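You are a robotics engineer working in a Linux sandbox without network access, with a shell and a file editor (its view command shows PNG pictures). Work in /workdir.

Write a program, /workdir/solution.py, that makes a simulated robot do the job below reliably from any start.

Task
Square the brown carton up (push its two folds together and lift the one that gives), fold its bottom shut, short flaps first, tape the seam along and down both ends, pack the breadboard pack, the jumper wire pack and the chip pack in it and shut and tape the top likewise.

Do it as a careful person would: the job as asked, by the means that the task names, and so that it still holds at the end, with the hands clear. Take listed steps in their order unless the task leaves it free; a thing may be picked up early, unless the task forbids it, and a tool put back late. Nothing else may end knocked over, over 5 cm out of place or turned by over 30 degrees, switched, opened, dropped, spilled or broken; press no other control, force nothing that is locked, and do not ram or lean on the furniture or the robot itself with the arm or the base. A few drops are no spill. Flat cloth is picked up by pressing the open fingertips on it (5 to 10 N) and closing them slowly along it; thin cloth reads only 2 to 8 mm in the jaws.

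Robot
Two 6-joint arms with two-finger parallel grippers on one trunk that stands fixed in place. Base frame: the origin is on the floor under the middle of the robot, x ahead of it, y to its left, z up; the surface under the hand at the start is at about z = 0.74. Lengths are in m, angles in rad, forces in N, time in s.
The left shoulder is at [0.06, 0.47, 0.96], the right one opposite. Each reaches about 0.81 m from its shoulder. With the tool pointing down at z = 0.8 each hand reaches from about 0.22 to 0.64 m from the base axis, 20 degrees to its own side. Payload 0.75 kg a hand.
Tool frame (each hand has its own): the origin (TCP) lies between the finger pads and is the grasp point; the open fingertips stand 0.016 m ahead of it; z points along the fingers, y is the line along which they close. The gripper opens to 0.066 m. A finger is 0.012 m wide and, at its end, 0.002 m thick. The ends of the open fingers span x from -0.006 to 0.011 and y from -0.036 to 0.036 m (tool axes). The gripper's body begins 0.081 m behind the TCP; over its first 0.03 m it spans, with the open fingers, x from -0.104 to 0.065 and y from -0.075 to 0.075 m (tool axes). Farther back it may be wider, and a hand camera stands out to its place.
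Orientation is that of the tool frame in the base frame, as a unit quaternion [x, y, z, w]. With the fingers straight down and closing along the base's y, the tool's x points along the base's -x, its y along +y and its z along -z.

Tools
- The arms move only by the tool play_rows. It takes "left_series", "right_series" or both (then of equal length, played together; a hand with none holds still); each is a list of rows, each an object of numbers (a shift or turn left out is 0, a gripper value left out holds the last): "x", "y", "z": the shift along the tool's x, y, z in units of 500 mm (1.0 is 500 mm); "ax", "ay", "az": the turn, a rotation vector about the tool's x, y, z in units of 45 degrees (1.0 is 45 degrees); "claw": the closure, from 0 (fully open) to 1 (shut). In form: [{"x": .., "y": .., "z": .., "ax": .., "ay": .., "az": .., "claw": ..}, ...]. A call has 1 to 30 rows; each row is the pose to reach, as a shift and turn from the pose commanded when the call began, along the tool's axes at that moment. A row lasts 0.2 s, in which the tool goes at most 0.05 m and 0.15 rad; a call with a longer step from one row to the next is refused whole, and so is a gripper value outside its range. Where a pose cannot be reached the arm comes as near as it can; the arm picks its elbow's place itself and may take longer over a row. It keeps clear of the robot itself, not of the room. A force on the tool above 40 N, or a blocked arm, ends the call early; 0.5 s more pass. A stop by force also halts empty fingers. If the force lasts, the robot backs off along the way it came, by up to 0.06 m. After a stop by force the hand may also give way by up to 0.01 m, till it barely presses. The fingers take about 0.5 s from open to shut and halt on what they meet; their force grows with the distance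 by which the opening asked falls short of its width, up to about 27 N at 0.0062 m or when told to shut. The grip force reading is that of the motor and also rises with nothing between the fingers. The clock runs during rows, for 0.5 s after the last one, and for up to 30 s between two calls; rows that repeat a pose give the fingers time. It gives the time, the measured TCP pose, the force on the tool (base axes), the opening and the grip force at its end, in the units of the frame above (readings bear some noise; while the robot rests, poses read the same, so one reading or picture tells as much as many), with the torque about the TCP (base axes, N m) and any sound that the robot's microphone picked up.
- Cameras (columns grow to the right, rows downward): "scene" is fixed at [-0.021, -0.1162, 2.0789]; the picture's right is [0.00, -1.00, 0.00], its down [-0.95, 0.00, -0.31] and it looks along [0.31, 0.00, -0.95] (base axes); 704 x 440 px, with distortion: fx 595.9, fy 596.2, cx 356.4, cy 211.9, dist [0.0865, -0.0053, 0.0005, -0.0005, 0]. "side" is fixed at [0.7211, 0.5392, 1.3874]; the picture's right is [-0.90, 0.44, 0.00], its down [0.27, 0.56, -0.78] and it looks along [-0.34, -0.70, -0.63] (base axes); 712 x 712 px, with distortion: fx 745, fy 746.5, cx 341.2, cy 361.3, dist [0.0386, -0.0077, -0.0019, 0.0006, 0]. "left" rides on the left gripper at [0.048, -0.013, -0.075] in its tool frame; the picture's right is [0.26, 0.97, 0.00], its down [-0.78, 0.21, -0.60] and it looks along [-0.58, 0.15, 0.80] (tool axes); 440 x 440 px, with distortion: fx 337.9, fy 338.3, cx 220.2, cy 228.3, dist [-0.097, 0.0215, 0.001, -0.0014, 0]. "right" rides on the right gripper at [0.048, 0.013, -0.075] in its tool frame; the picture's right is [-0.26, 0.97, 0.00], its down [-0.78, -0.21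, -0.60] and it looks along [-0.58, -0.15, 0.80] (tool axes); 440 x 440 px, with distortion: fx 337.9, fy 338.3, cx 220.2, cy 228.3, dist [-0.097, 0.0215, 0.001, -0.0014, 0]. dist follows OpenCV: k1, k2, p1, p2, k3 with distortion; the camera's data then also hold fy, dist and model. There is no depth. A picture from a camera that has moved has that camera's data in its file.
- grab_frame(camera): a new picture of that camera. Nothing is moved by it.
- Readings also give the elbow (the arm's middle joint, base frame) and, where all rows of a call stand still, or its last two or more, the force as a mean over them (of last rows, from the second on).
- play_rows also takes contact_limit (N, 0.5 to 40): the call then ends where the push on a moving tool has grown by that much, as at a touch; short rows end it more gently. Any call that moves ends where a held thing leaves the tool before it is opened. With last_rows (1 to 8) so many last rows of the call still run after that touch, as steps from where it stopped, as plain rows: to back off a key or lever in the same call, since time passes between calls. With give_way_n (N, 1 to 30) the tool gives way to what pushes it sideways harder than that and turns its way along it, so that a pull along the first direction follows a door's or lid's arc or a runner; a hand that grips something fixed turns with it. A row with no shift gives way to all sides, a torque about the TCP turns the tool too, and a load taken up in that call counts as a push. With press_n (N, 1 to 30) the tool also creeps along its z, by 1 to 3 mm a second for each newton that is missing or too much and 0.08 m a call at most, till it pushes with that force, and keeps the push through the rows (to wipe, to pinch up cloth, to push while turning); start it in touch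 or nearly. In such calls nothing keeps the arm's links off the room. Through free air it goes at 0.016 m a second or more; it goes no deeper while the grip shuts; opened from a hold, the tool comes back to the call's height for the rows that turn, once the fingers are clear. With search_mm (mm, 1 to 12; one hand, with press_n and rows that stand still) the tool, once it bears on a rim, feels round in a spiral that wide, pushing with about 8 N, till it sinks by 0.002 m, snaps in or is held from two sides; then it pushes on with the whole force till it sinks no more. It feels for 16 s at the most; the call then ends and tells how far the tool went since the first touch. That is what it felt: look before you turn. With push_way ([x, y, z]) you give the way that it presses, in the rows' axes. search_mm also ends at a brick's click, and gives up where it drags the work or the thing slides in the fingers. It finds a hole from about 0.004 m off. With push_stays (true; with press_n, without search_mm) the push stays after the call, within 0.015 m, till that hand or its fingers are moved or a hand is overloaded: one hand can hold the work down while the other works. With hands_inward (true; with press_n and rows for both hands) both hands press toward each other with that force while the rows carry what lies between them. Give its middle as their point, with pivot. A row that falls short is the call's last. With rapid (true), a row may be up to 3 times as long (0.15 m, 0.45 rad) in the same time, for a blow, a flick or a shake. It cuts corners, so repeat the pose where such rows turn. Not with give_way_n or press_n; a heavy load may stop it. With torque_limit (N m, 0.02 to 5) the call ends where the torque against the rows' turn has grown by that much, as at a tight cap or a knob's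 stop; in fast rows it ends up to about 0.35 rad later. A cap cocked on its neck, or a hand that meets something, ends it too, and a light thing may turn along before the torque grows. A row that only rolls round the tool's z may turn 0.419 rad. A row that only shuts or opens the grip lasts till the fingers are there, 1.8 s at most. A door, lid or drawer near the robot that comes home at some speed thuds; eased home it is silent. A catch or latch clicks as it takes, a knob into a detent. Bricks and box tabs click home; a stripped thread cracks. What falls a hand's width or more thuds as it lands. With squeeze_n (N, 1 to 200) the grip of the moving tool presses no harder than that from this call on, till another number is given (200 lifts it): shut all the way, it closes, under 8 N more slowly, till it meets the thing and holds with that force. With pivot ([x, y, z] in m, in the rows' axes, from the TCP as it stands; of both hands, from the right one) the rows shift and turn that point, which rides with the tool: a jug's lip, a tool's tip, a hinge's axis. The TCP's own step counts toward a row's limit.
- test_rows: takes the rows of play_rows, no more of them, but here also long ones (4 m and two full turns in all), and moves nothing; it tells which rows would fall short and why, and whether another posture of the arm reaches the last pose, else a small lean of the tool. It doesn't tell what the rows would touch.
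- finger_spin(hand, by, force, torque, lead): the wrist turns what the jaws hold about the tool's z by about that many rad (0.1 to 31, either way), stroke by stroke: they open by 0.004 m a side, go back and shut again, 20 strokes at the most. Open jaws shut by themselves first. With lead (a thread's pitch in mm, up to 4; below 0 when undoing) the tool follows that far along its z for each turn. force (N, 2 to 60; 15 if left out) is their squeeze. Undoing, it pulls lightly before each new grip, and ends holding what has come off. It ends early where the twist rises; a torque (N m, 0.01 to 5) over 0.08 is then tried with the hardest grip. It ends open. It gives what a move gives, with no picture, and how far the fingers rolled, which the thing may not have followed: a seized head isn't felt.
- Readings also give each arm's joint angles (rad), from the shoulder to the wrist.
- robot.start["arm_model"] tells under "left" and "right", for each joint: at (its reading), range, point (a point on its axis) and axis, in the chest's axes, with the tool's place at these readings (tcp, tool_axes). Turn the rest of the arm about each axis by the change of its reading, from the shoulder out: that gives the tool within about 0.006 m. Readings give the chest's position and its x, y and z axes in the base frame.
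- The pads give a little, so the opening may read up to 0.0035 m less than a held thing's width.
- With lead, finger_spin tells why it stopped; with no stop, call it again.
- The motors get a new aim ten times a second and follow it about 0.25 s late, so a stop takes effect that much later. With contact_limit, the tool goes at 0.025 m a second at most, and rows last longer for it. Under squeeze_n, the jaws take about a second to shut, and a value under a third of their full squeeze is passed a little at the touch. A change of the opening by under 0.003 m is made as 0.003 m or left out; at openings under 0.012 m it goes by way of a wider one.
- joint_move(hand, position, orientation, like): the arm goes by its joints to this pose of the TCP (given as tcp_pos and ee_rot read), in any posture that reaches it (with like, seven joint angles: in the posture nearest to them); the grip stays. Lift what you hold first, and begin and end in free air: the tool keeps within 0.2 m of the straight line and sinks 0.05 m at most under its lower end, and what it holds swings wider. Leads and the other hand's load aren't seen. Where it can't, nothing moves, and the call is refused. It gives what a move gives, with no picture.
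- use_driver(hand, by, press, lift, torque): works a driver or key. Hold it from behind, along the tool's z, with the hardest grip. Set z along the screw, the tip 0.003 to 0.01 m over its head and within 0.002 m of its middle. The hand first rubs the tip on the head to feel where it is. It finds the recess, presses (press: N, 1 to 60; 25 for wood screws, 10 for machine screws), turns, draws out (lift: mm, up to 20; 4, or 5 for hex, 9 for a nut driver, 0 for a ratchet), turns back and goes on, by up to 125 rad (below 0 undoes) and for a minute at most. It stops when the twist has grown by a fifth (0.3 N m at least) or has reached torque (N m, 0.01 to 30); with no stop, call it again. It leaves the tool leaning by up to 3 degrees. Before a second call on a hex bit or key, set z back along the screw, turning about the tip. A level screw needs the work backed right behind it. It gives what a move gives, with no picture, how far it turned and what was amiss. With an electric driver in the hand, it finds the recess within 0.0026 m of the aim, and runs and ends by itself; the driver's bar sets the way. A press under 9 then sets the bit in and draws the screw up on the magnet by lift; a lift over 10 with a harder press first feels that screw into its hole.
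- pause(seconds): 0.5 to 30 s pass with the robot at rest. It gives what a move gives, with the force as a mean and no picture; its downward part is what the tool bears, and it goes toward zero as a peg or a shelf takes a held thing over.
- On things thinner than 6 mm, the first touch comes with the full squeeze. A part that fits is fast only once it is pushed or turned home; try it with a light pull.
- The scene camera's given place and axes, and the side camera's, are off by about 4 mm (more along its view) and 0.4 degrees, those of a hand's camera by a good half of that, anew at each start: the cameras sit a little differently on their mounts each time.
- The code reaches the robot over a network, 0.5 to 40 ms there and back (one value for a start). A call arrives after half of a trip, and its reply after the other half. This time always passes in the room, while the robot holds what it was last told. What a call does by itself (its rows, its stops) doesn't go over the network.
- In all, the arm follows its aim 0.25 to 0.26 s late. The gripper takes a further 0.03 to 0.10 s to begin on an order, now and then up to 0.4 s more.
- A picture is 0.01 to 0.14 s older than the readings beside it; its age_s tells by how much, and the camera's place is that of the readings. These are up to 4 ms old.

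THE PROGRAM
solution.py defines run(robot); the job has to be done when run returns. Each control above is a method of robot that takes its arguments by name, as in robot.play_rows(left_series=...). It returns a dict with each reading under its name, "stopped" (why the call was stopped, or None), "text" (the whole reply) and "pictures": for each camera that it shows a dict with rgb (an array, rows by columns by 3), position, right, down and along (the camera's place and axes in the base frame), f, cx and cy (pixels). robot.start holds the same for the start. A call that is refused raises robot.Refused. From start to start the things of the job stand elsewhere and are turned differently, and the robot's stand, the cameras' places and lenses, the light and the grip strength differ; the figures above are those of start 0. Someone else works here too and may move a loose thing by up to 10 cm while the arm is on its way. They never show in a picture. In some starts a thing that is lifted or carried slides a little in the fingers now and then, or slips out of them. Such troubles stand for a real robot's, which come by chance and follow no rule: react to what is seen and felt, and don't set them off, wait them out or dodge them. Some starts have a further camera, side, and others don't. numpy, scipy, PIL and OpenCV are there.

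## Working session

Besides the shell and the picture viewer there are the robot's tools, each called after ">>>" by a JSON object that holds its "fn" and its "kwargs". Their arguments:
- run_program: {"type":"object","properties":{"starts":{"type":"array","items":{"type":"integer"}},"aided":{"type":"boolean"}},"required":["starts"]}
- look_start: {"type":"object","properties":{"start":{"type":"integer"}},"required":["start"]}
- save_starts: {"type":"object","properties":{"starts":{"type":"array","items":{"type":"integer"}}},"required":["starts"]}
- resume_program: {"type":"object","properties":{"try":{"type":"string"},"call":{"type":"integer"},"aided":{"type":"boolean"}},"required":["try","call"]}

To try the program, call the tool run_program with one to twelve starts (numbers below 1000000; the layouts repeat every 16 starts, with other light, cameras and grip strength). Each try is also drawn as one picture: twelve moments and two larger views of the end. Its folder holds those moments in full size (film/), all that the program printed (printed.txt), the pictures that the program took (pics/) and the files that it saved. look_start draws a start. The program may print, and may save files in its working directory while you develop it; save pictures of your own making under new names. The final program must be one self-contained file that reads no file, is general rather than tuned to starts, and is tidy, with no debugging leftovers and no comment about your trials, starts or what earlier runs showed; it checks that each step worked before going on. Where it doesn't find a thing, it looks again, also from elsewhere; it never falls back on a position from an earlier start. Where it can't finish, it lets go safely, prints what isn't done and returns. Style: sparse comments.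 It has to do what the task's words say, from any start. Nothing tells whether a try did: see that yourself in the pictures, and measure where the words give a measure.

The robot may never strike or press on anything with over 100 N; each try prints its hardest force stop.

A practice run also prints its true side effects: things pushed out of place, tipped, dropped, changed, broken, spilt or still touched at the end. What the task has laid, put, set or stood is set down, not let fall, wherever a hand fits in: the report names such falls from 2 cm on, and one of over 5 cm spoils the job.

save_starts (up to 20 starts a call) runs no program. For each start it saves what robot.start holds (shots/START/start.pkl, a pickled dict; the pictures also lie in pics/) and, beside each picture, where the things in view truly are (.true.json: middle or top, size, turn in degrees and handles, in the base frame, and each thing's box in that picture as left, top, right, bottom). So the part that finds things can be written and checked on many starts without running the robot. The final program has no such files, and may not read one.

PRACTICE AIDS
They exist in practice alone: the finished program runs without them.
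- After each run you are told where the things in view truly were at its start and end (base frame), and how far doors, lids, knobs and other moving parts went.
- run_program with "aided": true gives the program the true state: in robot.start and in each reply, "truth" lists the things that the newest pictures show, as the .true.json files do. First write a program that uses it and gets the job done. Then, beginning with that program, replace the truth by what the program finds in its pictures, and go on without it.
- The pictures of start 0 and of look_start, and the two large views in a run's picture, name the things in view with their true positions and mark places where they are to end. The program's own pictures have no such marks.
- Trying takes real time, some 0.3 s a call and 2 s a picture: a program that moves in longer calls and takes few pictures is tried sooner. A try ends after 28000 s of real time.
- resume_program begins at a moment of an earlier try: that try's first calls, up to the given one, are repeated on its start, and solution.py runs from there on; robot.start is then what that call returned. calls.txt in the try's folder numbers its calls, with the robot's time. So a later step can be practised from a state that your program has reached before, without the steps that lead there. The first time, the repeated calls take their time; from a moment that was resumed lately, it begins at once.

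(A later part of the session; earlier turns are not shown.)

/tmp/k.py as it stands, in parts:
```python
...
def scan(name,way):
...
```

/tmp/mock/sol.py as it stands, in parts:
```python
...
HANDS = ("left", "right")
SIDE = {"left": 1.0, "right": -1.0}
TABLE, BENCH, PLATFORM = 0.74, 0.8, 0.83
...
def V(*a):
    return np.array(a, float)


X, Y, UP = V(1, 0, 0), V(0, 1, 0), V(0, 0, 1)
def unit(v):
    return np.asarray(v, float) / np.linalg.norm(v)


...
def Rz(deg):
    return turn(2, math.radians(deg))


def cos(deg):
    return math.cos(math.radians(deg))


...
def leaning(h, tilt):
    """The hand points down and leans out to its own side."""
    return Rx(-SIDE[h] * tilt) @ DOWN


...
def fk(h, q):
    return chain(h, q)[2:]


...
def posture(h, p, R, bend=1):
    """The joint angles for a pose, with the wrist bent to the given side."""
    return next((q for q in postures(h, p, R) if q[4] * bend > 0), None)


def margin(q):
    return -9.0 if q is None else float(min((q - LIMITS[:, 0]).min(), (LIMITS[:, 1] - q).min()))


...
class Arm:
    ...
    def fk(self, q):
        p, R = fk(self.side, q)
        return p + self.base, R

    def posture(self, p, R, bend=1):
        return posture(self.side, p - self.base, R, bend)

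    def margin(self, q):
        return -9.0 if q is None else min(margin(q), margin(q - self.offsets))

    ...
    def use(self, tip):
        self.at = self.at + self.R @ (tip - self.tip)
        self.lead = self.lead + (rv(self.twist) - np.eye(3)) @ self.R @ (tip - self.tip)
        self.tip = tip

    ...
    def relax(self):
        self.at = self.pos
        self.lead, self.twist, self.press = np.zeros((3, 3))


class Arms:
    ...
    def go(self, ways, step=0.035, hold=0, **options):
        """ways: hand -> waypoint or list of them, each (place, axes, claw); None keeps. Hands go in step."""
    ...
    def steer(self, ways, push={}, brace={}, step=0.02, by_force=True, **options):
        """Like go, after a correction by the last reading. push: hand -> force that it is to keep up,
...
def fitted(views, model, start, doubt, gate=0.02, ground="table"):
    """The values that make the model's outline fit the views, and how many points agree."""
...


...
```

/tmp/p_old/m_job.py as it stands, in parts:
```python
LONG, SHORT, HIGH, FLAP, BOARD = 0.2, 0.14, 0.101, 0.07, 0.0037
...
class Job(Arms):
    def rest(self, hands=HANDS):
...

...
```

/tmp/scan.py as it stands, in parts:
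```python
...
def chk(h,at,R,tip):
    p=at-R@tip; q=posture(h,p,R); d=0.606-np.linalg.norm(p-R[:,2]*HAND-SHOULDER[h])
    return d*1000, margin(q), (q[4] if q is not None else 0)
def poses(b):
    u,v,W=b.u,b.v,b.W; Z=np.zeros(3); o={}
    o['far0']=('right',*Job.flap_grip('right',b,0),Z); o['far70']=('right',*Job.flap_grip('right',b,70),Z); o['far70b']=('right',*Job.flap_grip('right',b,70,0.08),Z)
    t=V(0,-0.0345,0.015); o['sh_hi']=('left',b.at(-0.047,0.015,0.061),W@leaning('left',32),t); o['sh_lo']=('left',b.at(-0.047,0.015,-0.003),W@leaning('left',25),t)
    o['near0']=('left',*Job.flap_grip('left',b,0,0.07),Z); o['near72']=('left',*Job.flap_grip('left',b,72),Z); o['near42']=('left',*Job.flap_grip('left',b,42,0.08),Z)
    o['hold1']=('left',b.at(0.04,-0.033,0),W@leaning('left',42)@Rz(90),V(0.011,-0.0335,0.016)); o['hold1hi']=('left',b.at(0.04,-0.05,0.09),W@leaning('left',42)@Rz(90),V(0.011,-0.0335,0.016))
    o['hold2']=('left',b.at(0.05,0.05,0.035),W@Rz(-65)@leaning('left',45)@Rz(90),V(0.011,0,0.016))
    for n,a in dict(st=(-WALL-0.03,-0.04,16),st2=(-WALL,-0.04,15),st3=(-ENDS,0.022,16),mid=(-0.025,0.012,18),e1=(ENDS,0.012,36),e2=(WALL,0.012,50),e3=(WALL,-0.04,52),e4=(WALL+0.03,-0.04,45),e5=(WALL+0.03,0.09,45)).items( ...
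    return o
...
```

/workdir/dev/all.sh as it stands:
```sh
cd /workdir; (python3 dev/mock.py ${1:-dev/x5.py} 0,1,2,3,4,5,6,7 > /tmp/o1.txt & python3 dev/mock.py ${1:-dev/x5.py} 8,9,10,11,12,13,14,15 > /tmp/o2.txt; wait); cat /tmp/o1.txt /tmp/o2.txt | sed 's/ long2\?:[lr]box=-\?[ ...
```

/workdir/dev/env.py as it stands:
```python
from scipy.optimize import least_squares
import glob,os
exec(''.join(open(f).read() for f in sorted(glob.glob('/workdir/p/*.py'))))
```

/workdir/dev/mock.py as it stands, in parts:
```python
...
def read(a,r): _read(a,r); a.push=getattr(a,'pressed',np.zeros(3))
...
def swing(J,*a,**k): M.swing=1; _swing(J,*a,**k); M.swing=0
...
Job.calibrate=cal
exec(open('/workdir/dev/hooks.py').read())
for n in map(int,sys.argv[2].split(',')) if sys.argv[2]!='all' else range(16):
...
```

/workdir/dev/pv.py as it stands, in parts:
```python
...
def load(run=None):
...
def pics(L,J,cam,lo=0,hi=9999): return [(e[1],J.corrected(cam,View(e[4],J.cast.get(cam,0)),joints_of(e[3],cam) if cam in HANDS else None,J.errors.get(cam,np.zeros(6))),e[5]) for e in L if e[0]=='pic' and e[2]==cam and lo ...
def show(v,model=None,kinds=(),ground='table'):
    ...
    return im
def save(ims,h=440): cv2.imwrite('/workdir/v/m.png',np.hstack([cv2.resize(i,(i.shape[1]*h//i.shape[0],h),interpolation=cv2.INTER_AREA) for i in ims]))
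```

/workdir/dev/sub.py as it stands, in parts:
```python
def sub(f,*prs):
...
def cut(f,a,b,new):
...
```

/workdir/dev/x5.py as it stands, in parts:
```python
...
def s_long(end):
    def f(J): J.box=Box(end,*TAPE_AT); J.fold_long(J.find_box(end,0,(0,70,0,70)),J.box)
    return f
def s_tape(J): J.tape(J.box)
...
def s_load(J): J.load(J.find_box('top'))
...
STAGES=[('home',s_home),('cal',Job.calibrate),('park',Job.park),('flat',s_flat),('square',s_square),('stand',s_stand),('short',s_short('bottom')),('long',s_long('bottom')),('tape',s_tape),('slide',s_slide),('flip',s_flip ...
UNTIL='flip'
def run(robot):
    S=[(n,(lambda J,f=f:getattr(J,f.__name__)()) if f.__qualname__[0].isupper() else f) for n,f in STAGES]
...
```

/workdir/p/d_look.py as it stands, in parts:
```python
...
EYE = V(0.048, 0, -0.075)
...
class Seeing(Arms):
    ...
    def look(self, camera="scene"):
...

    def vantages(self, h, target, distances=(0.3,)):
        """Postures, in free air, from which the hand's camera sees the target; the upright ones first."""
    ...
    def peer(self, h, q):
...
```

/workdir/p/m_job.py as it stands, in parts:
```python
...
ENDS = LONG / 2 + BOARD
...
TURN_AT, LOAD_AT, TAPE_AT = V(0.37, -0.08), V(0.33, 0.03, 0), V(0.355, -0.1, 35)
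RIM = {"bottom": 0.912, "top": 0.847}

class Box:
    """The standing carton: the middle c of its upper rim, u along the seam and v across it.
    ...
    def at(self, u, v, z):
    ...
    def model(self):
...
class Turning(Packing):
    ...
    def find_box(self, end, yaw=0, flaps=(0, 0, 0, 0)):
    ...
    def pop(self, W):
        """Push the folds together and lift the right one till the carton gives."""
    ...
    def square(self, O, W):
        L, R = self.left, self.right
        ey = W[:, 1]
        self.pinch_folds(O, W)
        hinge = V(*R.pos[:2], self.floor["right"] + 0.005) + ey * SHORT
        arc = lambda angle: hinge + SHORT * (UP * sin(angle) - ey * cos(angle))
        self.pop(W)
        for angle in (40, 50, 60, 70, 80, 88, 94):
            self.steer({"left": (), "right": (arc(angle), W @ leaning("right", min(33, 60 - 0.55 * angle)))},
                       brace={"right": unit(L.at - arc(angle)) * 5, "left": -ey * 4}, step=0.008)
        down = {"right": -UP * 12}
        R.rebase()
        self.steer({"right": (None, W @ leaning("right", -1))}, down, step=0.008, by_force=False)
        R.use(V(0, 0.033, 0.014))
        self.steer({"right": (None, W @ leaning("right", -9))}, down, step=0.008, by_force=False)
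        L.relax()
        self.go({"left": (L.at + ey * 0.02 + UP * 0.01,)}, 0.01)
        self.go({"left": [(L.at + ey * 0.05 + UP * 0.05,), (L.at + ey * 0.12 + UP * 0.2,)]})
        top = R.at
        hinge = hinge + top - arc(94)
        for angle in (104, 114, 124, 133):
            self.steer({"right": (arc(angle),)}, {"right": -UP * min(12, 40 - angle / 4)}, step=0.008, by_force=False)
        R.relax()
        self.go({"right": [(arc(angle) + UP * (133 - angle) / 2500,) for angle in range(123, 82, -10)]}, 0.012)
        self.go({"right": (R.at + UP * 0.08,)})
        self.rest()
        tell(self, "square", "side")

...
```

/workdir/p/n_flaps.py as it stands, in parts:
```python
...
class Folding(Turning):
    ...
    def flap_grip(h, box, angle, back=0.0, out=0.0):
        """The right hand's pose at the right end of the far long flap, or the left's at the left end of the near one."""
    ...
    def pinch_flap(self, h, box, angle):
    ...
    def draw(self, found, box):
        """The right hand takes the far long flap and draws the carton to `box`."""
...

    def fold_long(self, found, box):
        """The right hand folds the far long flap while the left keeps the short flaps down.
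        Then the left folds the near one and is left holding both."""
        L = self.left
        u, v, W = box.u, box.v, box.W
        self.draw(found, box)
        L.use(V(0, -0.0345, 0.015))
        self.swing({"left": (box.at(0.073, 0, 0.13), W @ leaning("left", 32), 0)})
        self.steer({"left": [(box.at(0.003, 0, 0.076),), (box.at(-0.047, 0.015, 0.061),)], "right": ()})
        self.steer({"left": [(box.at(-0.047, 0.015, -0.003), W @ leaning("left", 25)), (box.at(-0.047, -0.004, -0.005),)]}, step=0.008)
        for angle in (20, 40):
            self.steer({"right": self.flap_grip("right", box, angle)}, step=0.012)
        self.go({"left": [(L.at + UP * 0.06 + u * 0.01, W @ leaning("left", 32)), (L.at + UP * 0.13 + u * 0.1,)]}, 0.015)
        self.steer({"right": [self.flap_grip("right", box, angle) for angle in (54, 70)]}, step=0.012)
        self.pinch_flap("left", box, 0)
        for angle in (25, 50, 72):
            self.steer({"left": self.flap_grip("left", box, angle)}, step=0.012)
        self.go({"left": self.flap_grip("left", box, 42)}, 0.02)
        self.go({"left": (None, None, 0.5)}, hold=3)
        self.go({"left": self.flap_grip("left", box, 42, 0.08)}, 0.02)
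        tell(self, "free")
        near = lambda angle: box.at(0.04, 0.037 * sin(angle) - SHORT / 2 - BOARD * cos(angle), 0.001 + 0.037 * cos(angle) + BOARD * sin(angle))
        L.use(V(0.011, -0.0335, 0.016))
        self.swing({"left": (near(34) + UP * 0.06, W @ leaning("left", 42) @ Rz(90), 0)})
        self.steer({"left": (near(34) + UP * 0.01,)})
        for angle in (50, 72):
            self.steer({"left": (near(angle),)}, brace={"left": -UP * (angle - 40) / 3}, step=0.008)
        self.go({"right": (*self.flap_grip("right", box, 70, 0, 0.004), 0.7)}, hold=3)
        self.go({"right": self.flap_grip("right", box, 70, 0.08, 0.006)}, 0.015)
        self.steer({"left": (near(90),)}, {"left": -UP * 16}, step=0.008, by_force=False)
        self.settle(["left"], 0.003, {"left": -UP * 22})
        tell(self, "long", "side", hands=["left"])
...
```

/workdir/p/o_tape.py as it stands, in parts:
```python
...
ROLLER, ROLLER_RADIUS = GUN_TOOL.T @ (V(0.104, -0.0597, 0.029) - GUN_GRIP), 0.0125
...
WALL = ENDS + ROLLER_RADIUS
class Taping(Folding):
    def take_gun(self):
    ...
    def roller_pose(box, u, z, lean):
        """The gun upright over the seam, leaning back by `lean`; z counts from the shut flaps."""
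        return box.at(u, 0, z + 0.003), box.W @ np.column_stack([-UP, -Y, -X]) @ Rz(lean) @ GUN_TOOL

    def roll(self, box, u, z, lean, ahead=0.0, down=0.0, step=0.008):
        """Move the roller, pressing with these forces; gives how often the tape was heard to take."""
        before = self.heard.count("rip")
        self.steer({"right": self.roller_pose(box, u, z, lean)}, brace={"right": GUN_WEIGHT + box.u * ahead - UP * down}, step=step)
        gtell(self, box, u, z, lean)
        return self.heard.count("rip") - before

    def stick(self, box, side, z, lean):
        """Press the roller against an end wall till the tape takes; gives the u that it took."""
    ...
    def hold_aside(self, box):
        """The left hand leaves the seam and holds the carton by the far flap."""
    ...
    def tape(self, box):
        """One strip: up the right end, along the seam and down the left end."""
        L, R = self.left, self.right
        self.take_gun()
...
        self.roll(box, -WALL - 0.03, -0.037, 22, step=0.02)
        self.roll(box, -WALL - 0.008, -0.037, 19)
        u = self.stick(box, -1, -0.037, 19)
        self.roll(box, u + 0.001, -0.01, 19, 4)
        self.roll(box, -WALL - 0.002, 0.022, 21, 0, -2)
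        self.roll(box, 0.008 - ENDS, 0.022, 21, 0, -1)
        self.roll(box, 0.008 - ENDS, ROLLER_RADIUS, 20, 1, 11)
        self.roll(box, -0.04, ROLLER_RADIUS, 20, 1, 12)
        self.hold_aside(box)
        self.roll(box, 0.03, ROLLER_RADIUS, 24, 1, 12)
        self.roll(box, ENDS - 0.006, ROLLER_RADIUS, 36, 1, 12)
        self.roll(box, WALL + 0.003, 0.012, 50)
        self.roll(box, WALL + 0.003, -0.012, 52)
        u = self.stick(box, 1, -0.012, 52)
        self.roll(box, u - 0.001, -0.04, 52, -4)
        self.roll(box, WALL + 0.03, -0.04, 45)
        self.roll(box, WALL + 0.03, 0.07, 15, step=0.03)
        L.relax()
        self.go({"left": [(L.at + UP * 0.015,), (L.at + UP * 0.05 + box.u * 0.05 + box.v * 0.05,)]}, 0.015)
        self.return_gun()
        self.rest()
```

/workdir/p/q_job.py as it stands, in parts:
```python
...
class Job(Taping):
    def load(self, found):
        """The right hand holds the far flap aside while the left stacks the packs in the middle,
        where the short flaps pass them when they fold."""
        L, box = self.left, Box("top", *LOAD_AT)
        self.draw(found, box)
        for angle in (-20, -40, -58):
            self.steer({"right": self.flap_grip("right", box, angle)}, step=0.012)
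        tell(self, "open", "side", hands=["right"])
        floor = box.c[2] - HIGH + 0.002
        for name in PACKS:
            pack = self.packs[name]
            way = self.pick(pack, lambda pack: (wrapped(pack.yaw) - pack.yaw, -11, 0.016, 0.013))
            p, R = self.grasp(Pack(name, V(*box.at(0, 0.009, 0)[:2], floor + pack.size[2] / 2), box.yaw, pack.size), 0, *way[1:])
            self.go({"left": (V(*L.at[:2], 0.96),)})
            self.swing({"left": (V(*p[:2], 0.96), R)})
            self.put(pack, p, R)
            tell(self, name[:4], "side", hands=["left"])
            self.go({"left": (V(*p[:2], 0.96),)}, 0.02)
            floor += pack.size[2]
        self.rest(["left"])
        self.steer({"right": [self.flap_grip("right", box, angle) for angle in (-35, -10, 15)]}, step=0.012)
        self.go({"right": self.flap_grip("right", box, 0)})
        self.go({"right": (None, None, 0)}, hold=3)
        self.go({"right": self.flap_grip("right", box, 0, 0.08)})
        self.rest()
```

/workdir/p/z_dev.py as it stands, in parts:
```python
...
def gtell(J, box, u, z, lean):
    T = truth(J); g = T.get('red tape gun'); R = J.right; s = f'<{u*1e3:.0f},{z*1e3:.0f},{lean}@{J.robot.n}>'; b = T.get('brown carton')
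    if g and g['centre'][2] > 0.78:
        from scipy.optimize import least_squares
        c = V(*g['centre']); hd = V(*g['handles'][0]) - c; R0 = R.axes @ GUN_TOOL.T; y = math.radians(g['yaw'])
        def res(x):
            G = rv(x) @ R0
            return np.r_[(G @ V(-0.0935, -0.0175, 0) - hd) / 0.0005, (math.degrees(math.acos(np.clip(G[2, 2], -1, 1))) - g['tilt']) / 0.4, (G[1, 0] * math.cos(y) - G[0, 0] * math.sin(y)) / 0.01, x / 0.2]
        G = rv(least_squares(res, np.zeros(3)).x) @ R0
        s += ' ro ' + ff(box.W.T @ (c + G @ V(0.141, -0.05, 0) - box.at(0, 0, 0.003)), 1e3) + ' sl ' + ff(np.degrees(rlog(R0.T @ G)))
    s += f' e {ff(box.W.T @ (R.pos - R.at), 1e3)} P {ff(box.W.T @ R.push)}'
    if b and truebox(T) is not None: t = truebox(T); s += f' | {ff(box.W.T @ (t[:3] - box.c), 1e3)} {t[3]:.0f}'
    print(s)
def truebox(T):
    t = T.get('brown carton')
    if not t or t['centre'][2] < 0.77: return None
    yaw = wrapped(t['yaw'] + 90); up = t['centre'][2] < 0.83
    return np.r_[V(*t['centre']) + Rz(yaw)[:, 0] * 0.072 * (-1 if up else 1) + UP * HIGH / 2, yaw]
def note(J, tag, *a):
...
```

>>> {"fn": "resume_program", "kwargs": {"try": "053_start7", "call": 225, "aided": true}}

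```text
start 7: the program ran to its end; ended at 477 s after 98 calls; force stops 0; side effects: none; picture: runs/055_start7/film.png
truly, at the start (base frame, m): brown carton middle [0.362, -0.149, 0.742], turned -113.0 degrees; breadboard pack middle [0.525, -0.008, 0.75], turned -11.0 degrees; brown carton inside top [0.321, -0.132, 0.813], turned -113.0 degrees; jumper wire pack middle [0.411, 0.019, 0.753], turned -162.0 degrees; chip pack middle [0.388, 0.096, 0.752], turned 8.0 degrees; brown carton back top flap middle [0.386, -0.312, 0.751], turned to 0.0 degrees (shut 90.0, open 0.0); brown carton back wall middle [0.306, -0.278, 0.751], turned to 178.0 degrees (shut 90.0, open 0.0); brown carton front top flap middle [0.441, -0.184, 0.742], turned to 0.0 degrees (shut 90.0, open 0.0); brown carton left top flap middle [0.45, -0.154, 0.748], turned to 0.0 degrees (shut 90.0, open 0.0); brown carton back bottom flap middle [0.227, -0.244, 0.751], turned to 0.0 degrees (shut 90.0, open 0.0); brown carton left wall middle [0.374, -0.122, 0.748], turned to 2.0 degrees (shut 90.0, open 0.0); brown carton front bottom flap middle [0.283, -0.115, 0.742], turned to 0.0 degrees (shut 90.0, open 0.0); brown carton left bottom flap middle [0.298, -0.089, 0.748], turned to 0.0 degrees (shut 90.0, open 0.0); red tape gun middle [0.499, -0.485, 0.769], turned 15.0 degrees
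truly, at the end (base frame, m): brown carton middle [0.436, -0.081, 0.792], turned -92.0 degrees; breadboard pack middle [0.372, 0.562, 0.81], turned 1.0 degrees; brown carton inside top [0.364, -0.078, 0.748], turned -92.0 degrees; jumper wire pack middle [0.369, 0.476, 0.813], turned -180.0 degrees; chip pack middle [0.369, 0.391, 0.812], turned 0.0 degrees; brown carton left top flap middle [0.368, 0.021, 0.875], turned to 1.0 degrees (shut 90.0, open 0.0); brown carton right top flap middle [0.36, -0.182, 0.875], turned to -0.0 degrees (shut 90.0, open 0.0); brown carton left wall middle [0.368, 0.021, 0.792], turned to 87.8 degrees (shut 90.0, open 0.0); brown carton right wall middle [0.359, -0.182, 0.792], turned to 87.8 degrees (shut 90.0, open 0.0); brown carton back top flap middle [0.292, -0.08, 0.879], turned to 0.6 degrees (shut 90.0, open 0.0); red tape gun middle [0.509, -0.487, 0.769], turned 15.0 degrees; red meter lead middle [0.57, 0.358, 0.806]; black meter lead middle [0.577, 0.356, 0.806]; brown carton front top flap middle [0.435, -0.081, 0.879], turned to 0.5 degrees (shut 90.0, open 0.0); brown carton left bottom flap middle [0.368, -0.014, 0.746], turned to 89.8 degrees (shut 90.0, open 0.0); brown carton back wall middle [0.292, -0.08, 0.792], turned to 92.2 degrees (shut 90.0, open 0.0)
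truly, parts that move: brown carton back top flap turns from 90 (shut) to 0 (open) degrees: 0 at the start, 0 to 6.6 on the way, 0.6 at the end; brown carton back wall turns from 90 (shut) to 0 (open) degrees: 178 at the start, 92.2 to 178 on the way, 92.2 at the end; brown carton front top flap turns from 90 (shut) to 0 (open) degrees: 0 at the start, -3.7 to 0.7 on the way, 0.5 at the end; brown carton left top flap turns from 90 (shut) to 0 (open) degrees: 0 at the start, 0 to 1 on the way, 1 at the end; brown carton back bottom flap turns from 90 (shut) to 0 (open) degrees: 0 at the start, 0 to 90.4 on the way, 90 at the end; brown carton left wall turns from 90 (shut) to 0 (open) degrees: 2 at the start, 2 to 87.8 on the way, 87.8 at the end; brown carton front bottom flap turns from 90 (shut) to 0 (open) degrees: 0 at the start, 0 to 90.4 on the way, 90.1 at the end; brown carton left bottom flap turns from 90 (shut) to 0 (open) degrees: 0 at the start, 0 to 90 on the way, 89.8 at the end
<agree@228> 360
<gun@232> 532,-466,15 530,-466,15 147 533,-466,15
<-146,-37,22@244> ro 1,-150,-30 sl -1,-0,-1 e 3,-3,9 P -0,0,2 | 8,1,-1 35
<-124,-37,19@245> ro 1,-126,-37 sl 0,-0,-0 e 2,-1,2 P 2,1,4 | 8,1,-1 35
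<-116,-37,19@246> ro 0,-117,-38 sl -0,-0,0 e 2,2,1 P 2,4,1 | 8,1,-1 35
<-113,-37,19@247> ro 0,-117,-38 sl 1,-0,1 e 1,-1,1 P 2,5,2 | 8,1,-1 35
<-110,-37,19@248> ro -0,-117,-38 sl -0,0,1 e 0,-2,1 P 2,5,3 | 8,1,-1 35
<-107,-37,19@249> ro -0,-119,-38 sl 1,0,2 e -0,-2,1 P 2,5,4 | 8,1,-1 35
<-104,-37,19@250> ro -0,-119,-37 sl 1,-0,3 e -0,-3,0 P 2,5,3 | 8,1,-1 35
<-101,-37,19@251> ro -0,-119,-37 sl 1,-0,4 e -0,-2,0 P 4,6,4 | 8,1,-1 35
~<-100,-10,19@252> ro 1,-117,-15 sl 2,1,6 e -2,3,-6 P -0,5,6 | 8,1,-1 35
<-118,22,21@253> ro 9,-122,22 sl 2,2,1 e 1,2,3 P -0,-0,6 | 8,1,-1 35
<-96,22,21@254> ro 8,-100,21 sl 2,2,1 e -0,1,2 P 3,1,5 | 8,1,-1 35
~<-96,12,20@255> ro 6,-94,10 sl 1,0,1 e 5,6,1 P -4,-2,-15 | 8,1,-1 35
~<-40,12,20@256> ro -0,-74,10 sl -1,1,7 e -4,-9,-6 P 1,3,-7 | 9,2,-1 35
~~<30,12,24@261> ro -8,-1,11 sl -2,-1,8 e -4,-3,-8 P 2,2,-3 | 5,7,-1 35
~~~<98,12,36@262> ro -7,82,12 sl -2,-1,8 e -4,11,-12 P 2,4,0 | 5,7,-1 35
~<119,12,50@263> ro 1,110,17 sl -0,-0,0 e 1,-5,7 P 3,5,6 | 5,7,-1 35
<119,-12,52@264> ro -2,119,-0 sl -0,-0,0 e -1,4,13 P -0,-3,-1 | 5,7,-1 35
~<116,-12,52@265> ro 3,120,-37 sl 2,-1,-8 e 4,-13,-6 P -3,-5,4 | 5,7,-1 35
<115,-40,52@266> ro -0,119,-63 sl 2,-1,-8 e 0,-12,-3 P -3,-7,4 | 5,7,-1 35
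<146,-40,45@267> ro -2,171,-65 sl 2,-1,-8 e -2,4,-8 P -1,-2,5 | 5,7,-1 35
snap<146,70,15@268> ro 4,173,63 sl 3,-0,-8 e 1,3,-2 P -1,-3,4 | 5,7,-1 35
spot 210
<box@279> 352,-91,912 y35 s91 90,90,90,91 | true 353,-88,912,35 <@279> bbf=90 fbf=90 lbf=90 lw=88 rbf=90 | 294,-129,861 y-55 t90 
spot 166
<box@295> 372,-82,912 y2 s93 90,90,90,90 | true 373,-76,912,2 <@295> bbf=90 fbf=90 lbf=90 lw=88 rbf=90 | 301,-79,861 y-88 t90
```

```bash
cd /workdir
python3 - <<'E'
exec(open('dev/sub.py').read())
sub('p/m_job.py','"top": 0.847','"top": 0.8425')
sub('p/q_job.py','floor = box.c[2] - HIGH + 0.002','floor = TABLE + 2 * BOARD')
cut('p/o_tape.py','''        self.take_gun()
        self.swing({"right": self.roller''','''        L.relax()
        self.go({"left": [(L.at + UP * 0.015,)''','''        view = self.look()
        values, agree = fitted([view], lambda *x: Box(box.end, *x, 90, 90, 90, 90, 90).model(), (*box.c[:2], box.yaw), (0.006, 0.006, 2), 0.015)
        box = Box(box.end, *values)
        note(self, "agree", agree); note(self, "box", box)
        self.take_gun()
        self.swing({"right": self.roller_pose(box, -WALL - 0.045, 0.05, 30)})
        self.roll(box, -WALL - 0.03, -0.04, 20, step=0.02)
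        self.roll(box, -WALL - 0.008, -0.037, 14)
        u = self.stick(box, -1, -0.037, 13)
        self.roll(box, u, -0.01, 14, 4)
        self.roll(box, -WALL - 0.002, 0.022, 18, 0, -2)
        self.roll(box, 0.008 - ENDS, 0.022, 18, 0, -1)
        self.roll(box, 0.008 - ENDS, ROLLER_RADIUS, 16, 1, 6)
        self.roll(box, -0.045, ROLLER_RADIUS, 14, 1, 7)
        self.hold_aside(box)
        self.roll(box, 0.03, ROLLER_RADIUS, 16, 1, 7)
        self.roll(box, ENDS - 0.006, ROLLER_RADIUS, 24, 1, 7)
        self.roll(box, WALL - 0.004, 0.016, 50)
        self.roll(box, WALL + 0.004, -0.004, 72)
        self.roll(box, WALL + 0.004, -0.011, 72)
        u = self.stick(box, 1, -0.011, 72)
        self.roll(box, u, -0.039, 72, -4)
        self.roll(box, WALL + 0.025, -0.039, 62)
        self.roll(box, WALL + 0.03, 0.07, 15, step=0.03)
''')
sub('p/o_tape.py','z + 0.003','z + 0.002')
sub('p/z_dev.py','box.at(0, 0, 0.003)','box.at(0, 0, 0.002)',"    return np.r_[V(*t['centre']) + Rz(yaw)[:, 0] * 0.072 * (-1 if up else 1) + UP * HIGH / 2, yaw]","    sh = T.get('left wall', T.get('right wall', {'now': 88}))['now']\n    return np.r_[V(*t['centre']) + Rz(yaw) @ V(0.072 * (-1 if up else 1), -0.07 * cos(sh), 0) + UP * HIGH / 2, yaw]")
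sub('dev/x5.py',"def s_tape(J): J.tape(J.box)","""def s_tape(J): J.tape(J.box)
def s_ends(J):
    b=J.find_box(J.box.end,35,(90,)*4)
    for h in HANDS:
        t=b.at(SIDE[h]*ENDS,0,-0.025); a=J.arm[h]
        f=lambda q:unit(a.fk(q)[0]+a.fk(q)[1]@EYE-t)@b.u*SIDE[h]
        J.peer(h,max(J.vantages(h,t,(0.2,0.25)),key=f)); J.look(h)
    J.rest()""","('tape',s_tape),","('tape',s_tape),('ends',s_ends),","('tape2',s_tape),('fin',s_end)","('tape2',s_tape),('fin',s_ends)","UNTIL='flip'","UNTIL='fin'")
E
sh dev/all.sh | grep -o 'tape2\?:[a-z]*=-\?[0-9]*\|EXC.*' | sort | uniq -c | tr '\n' ' '
```

```text
      1 EXC Trouble('the right arm cannot reach [0.177 0.122 0.93 ]') [('s_tape', 1445), ('tape', 1306), ('roll', 1262), ('steer', 318), ('go', 309), ('play', 260), ('order', 211)] call 409 park:ljump=-47@50 tape:rlean=-8@209 long2:lplatform=5@366 long2:lsing=17@376 tape2:lsing=16@402 tape2:rlean=-7@409 tape2:rlim=3@409       1 EXC Trouble('the right arm cannot reach [0.179 0.126 0.929]') [('s_tape', 1445), ('tape', 1306), ('roll', 1262), ('steer', 318), ('go', 309), ('play', 260), ('order', 211)] call 409 tape:rlean=-7@209 long2:lplatform=5@366 long2:lsing=17@376 tape2:lsing=16@402 tape2:rlean=-6@409 tape2:rlim=3@409       1 EXC Trouble('the right arm cannot reach [0.179 0.126 0.935]') [('s_tape', 1445), ('tape', 1305), ('roll', 1262), ('steer', 318), ('go', 309), ('play', 260), ('order', 211)] call 418 park:ljump=-47@38 tape:rlean=-7@219 long2:lplatform=5@376 long2:lsing=17@386 tape2:lsing=16@412       1 EXC Trouble('the right arm cannot reach [0.18  0.126 0.935]') [('s_tape', 1445), ('tape', 1305), ('roll', 1262), ('steer', 318), ('go', 309), ('play', 260), ('order', 211)] call 418 park:ljump=-51@38 tape:rlean=-7@220 long2:lplatform=5@376       2 EXC Trouble('the right arm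 cannot reach [0.18  0.126 0.935]') [('s_tape', 1445), ('tape', 1305), ('roll', 1262), ('steer', 318), ('go', 309), ('play', 260), ('order', 211)] call 418 tape:rlean=-7@219 long2:lplatform=5@376       1 EXC Trouble('the right arm cannot reach [0.18  0.126 0.935]') [('s_tape', 1445), ('tape', 1305), ('roll', 1262), ('steer', 318), ('go', 309), ('play', 260), ('order', 211)] call 420 park:lplatform=8@19 tape:rlean=-7@221 long2:lplatform=5@378 long2:lsing=17@388 tape2:lsing=16@414       1 EXC Trouble('the right arm cannot reach [0.181 0.121 0.93 ]') [('s_tape', 1445), ('tape', 1307), ('stick', 1269), ('roll', 1262), ('steer', 318), ('go', 309), ('play', 260), ('order', 211)] call 410 park:ljump=-47@50 tape:rlean=-8@209 long2:lplatform=5@366 long2:lsing=17@376 tape2:lsing=16@402 tape2:rlean=-7@410 tape2:rlim=3@410       1 EXC Trouble('the right arm cannot reach [0.189 0.137 0.931]') [('s_tape', 1445), ('tape', 1305), ('roll', 1262), ('steer', 318), ('go', 309), ('play', 260), ('order', 211)] call 408 long2:lplatform=5@366       1 EXC Trouble('the right arm cannot reach [0.189 0.137 0.931]') [('s_tape', 1445), ('tape', 1305), ('roll', 1262), ('steer', 318), ('go', 309), ('play', 260), ('order', 211)] call 408 park:lplatform=7@18 long2:lplatform=5@366 long2:lsing=17@376 tape2:lsing=16@402       1 EXC Trouble('the right arm cannot reach [0.189 0.137 0.931]') [('s_tape', 1445), ('tape', 1305), ('roll', 1262), ('steer', 318), ('go', 309), ('play', 260), ('order', 211)] call 418 park:lplatform=-6@41 long2:lplatform=5@376       2 EXC Trouble('the right arm cannot reach [0.19  0.137 0.931]') [('s_tape', 1445), ('tape', 1305), ('roll', 1262), ('steer', 318), ('go', 309), ('play', 260), ('order', 211)] call 408 long2:lplatform=5@366       1 EXC Trouble('the right arm cannot reach [0.19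  0.137 0.931]') [('s_tape', 1445), ('tape', 1305), ('roll', 1262), ('steer', 318), ('go', 309), ('play', 260), ('order', 211)] call 408 park:lplatform=6@30 square:rgun=-0@64 flip:rgun=-1@274 long2:lplatform=5@366       1 EXC Trouble('the right arm cannot reach [0.19  0.137 0.931]') [('s_tape', 1445), ('tape', 1305), ('roll', 1262), ('steer', 318), ('go', 309), ('play', 260), ('order', 211)] call 418 long2:lplatform=5@376 long2:lsing=17@386 tape2:lsing=16@412       1 EXC Trouble('the right arm cannot reach [0.191 0.137 0.931]') [('s_tape', 1445), ('tape', 1305), ('roll', 1262), ('steer', 318), ('go', 309), ('play', 260), ('order', 211)] call 408 long2:lplatform=5@366 
```

```bash
cd /workdir && python3 - <<'E'
s=open('/tmp/scan.py').read()
i=s.index('    for n,a in dict(st='); j=s.index('.items(): o[n]')
s=s[:i]+"    for k in ('far0','sh_hi','sh_lo'): o.pop(k)\n    for n,a in dict(st=(-WALL-0.03,-0.04,20),st2=(-WALL,-0.037,13),st3=(-WALL,0.022,18),st4=(-ENDS,0.012,16),e2=(WALL+0.004,-0.004,72),e3=(WALL,-0.04,72),e4=(WALL+0.025,-0.04,62))"+s[j:]
s=s.replace("q=posture(h,p,R);","q=posture(h,p,R,-1 if h=='left' and R[2,2]>-0.55 else 1);").replace("q5<0.3","abs(q5)<0.3")
open('/tmp/scan.py','w').write(s)
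E
python3 /tmp/scan.py "product((.34,.37),(-.13,-.15,-.17),(30,35,40))"
```

```text
0.34 -0.13 30  | e2:d-16 e3:d-9 e4:d-13   | e2:d-11 e3:d-8 e4:d-7  
0.34 -0.13 35  | e2:d11 e2:m17 e3:m16  |  e2:m9 e3:m5 e4:m14 st2:s30
0.34 -0.13 40  |  st2:m8 st3:m12 st4:m15  |  e3:m19 st:s26 st2:s20
0.34 -0.15 30  | hold2:d10 e2:d4 e3:d11 e4:d7 e2:m8 e3:m10 e4:m15  | e2:d9 e3:d12 e4:d13 e2:m3 e3:m-1 e4:m9 
0.34 -0.15 35  |    |  e3:m15 st2:s26
0.34 -0.15 40  |  st:m13 st2:m-6 st3:m4 st4:m6  |   st:s21 st2:s17
0.34 -0.17 30  | hold2:d-4   | hold2:d9 hold2:m15 e2:m17 e3:m12 
0.34 -0.17 35  | hold2:d12 st2:m11 st3:m16 st4:m19  |   st:s27 st2:s21
0.34 -0.17 40  |  st:m-2 st2:m3 st3:m-6 st4:m-4  |  st2:m3 st3:m15 st4:m18 st:s16 st2:s14
0.37 -0.13 30  | hold2:d5 e2:d-14 e3:d-7 e4:d-11   | e2:d-9 e3:d-6 e4:d-5  
0.37 -0.13 35  |  e2:m20 e3:m18  |  e2:m11 e3:m7 e4:m16 st2:s25
0.37 -0.13 40  |  st:m11 st2:m-8 st3:m1 st4:m3  |   st:s21 st2:s17
0.37 -0.15 30  | hold2:d-9 e2:d6 e3:d13 e4:d9 e2:m11 e3:m12 e4:m17  | hold2:d4 e2:d11 e3:d14 hold2:m8 e2:m5 e3:m1 e4:m10 
0.37 -0.15 35  | hold2:d8 st2:m11 st3:m14 st4:m17  |  e3:m17 st:s27 st2:s21
0.37 -0.15 40  |  st:m-2 st2:m3 st3:m-8 st4:m-6  |  st2:m2 st3:m13 st4:m16 st:s16 st2:s14
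0.37 -0.17 30  | hold2:d-23   | hold2:d-11 e2:m18 e3:m13 st2:s26
0.37 -0.17 35  | hold2:d-7 st:m15 st2:m-3 st3:m5 st4:m8  | hold2:d6 hold2:m12 st:s22 st2:s17
0.37 -0.17 40  | hold2:d9 st:m-1 st2:m18 st3:m-0 st4:m-2  |  st2:m17 st3:m-1 st4:m1 st:s12 st2:s13
```

```bash
cd /workdir && python3 - <<'E'
exec(open('dev/sub.py').read())
sub('p/m_job.py','TAPE_AT','FOLD_AT')
sub('p/n_flaps.py','''        self.draw(found, box)
        L.use(V(0, -0.0345''','''        self.draw(found, box)
        L.use(V(0, -0.0345''','def fold_long(self, found, box):','def fold_long(self, found, goal):','''        L = self.left
        u, v, W = box.u, box.v, box.W
''','''        L, box = self.left, Box(found.end, *FOLD_AT)
        u, W = box.u, box.W
''','''        self.pinch_flap("left", box, 0)
''','''        box = goal
        self.steer({"right": self.flap_grip("right", box, 70)}, step=0.01)
        self.steer({"right": ()})
        self.pinch_flap("left", box, found.flaps[2])
''','W @ leaning("left", 42)','box.W @ leaning("left", 42)','''Then the left folds''','''It draws the carton to `goal`, where the left folds''')
sub('p/o_tape.py','''    def roll(self''','''    def tape_place(self, end):
        """Where the carton has to stand for the right arm to get at both end walls."""

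        def room(box):
            poses = [self.roller_pose(box, -WALL, -0.037, 13), self.roller_pose(box, WALL, -0.04, 70)]
            qs = [self.right.posture(at - R @ ROLLER, R) for at, R in poses]
            return min(-9 if q is None else min(self.right.margin(q), q[2] - 0.4, q[4] - 0.1, 0.2) for q in qs)

        return max((Box(end, 0.34, y, yaw) for y in (-0.12, -0.13, -0.14, -0.15, -0.16) for yaw in range(30, 41)), key=room)

    def roll(self''',', 72',', 70')
sub('dev/x5.py','Box(end,*TAPE_AT)','J.tape_place(end); print("place",J.box.c,J.box.yaw)')
sub('dev/hooks.py','*TAPE_AT','*FOLD_AT')
E
sh dev/all.sh | sed 's/ park:[^ ]*//g; s/@[0-9]*//g' | cut -c1-200
```

```text
0 t=645  long2:lplatform=8 tape2:rplatform=3
1 t=655  long2:lplatform=-4 tape2:rplatform=3
2 t=641  long2:lplatform=8 tape2:rplatform=3
3 t=641  long2:lplatform=8 tape2:rplatform=3
4 t=630  long2:lplatform=-5 tape2:rplatform=3
5 t=636  return_gun:hands=8 long2:lplatform=-4 tape2:rplatform=3
6 t=650  long2:lplatform=-1 tape2:rplatform=3
7 t=638  long2:lplatform=-5 tape2:rplatform=3
8 t=637  long2:lplatform=-4 tape2:rplatform=3
9 t=635  long2:lplatform=8 tape2:rplatform=3
10 t=636  long2:lplatform=-1 tape2:rplatform=3
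11 t=627  square:rgun=-0 flip:rgun=-1 long2:lplatform=-1 tape2:rplatform=3
12 t=638  long2:lplatform=-4 tape2:rplatform=3
13 t=661  return_gun:hands=8 long2:lplatform=-4 tape2:rplatform=3
14 t=627  long2:lplatform=8 tape2:rplatform=3
15 t=671  long2:lplatform=-4 tape2:rplatform=3
```

```bash
cd /workdir && ls && wc -l p/*.py && cat dev/x5.py && cat mk
```

```text
dev
mk
mm
p
pics
runs
shots
solution.py
start0
v
  135 p/a_geo.py
  243 p/b_arms.py
  204 p/c_eye.py
  162 p/d_look.py
  160 p/e_packs.py
  212 p/m_job.py
   78 p/n_flaps.py
  133 p/o_tape.py
   30 p/q_job.py
   88 p/z_dev.py
 1445 total
def s_home(J):
    for h in HANDS: J.travel(h, posture(h,REST[h], DOWN))
def s_flat(J): J.O=J.place_flat()
def s_square(J): J.square(*J.O)
def s_stand(J):
    t=J.search('tube',lambda v:J.spot_tube(v,(*J.O[0][:2],0))); print('tube',ff(t*(1e3,1e3,1,1))); tell(J); assert t[3]>65; J.stand(*t)
def s_short(end):
    return lambda J: J.fold_short(J.find_box(end))
def s_long(end):
    def f(J): J.box=J.tape_place(end); print("place",J.box.c,J.box.yaw); J.fold_long(J.find_box(end,0,(0,70,0,70)),J.box)
    return f
def s_tape(J): J.tape(J.box)
def s_ends(J):
    b=J.find_box(J.box.end,35,(90,)*4)
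    for h in HANDS:
        t=b.at(SIDE[h]*ENDS,0,-0.025); a=J.arm[h]
        f=lambda q:unit(a.fk(q)[0]+a.fk(q)[1]@EYE-t)@b.u*SIDE[h]
        J.peer(h,max(J.vantages(h,t,(0.2,0.25)),key=f)); J.look(h)
    J.rest()
def s_slide(J): J.slide(J.find_box('bottom',35,(90,)*4),Box('bottom',*TURN_AT,0))
def s_flip(J): J.flip(J.find_box('bottom',0,(90,)*4))
def s_load(J): J.load(J.find_box('top'))
def s_end(J): J.find_box('top',35,(90,)*4)
STAGES=[('home',s_home),('cal',Job.calibrate),('park',Job.park),('flat',s_flat),('square',s_square),('stand',s_stand),('short',s_short('bottom')),('long',s_long('bottom')),('tape',s_tape),('ends',s_ends),('slide',s_slide),('flip',s_flip),('load',s_load),('short2',s_short('top')),('long2',s_long('top')),('tape2',s_tape),('fin',s_ends)]
UNTIL='fin'
def run(robot):
    S=[(n,(lambda J,f=f:getattr(J,f.__name__)()) if f.__qualname__[0].isupper() else f) for n,f in STAGES]
    devrun(robot,S[:[n for n,f in S].index(UNTIL)+1])
#!/usr/bin/env python3
# mk EXPERIMENT.py [RUN MARK [AS]]: build a dev solution.py, optionally resuming at a mark of a run
import sys,glob,pickle,base64,zlib
a=sys.argv[1:]; res=None
if len(a)>1:
    R=glob.glob(f'/workdir/runs/{int(a[1]):03d}_*')[0]; n,st=pickle.load(open(R+'/marks.pkl','rb'))[a[2]]
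    res=(a[-1],n,base64.b64encode(zlib.compress(st)).decode()); print('resume',R.split('/')[-1],n)
s=''.join(open(f).read() for f in sorted(glob.glob('/workdir/p/*.py')))+f'RESUME={res!r}\n'+open(a[0]).read()
open('/workdir/solution.py','w').write(s)
```

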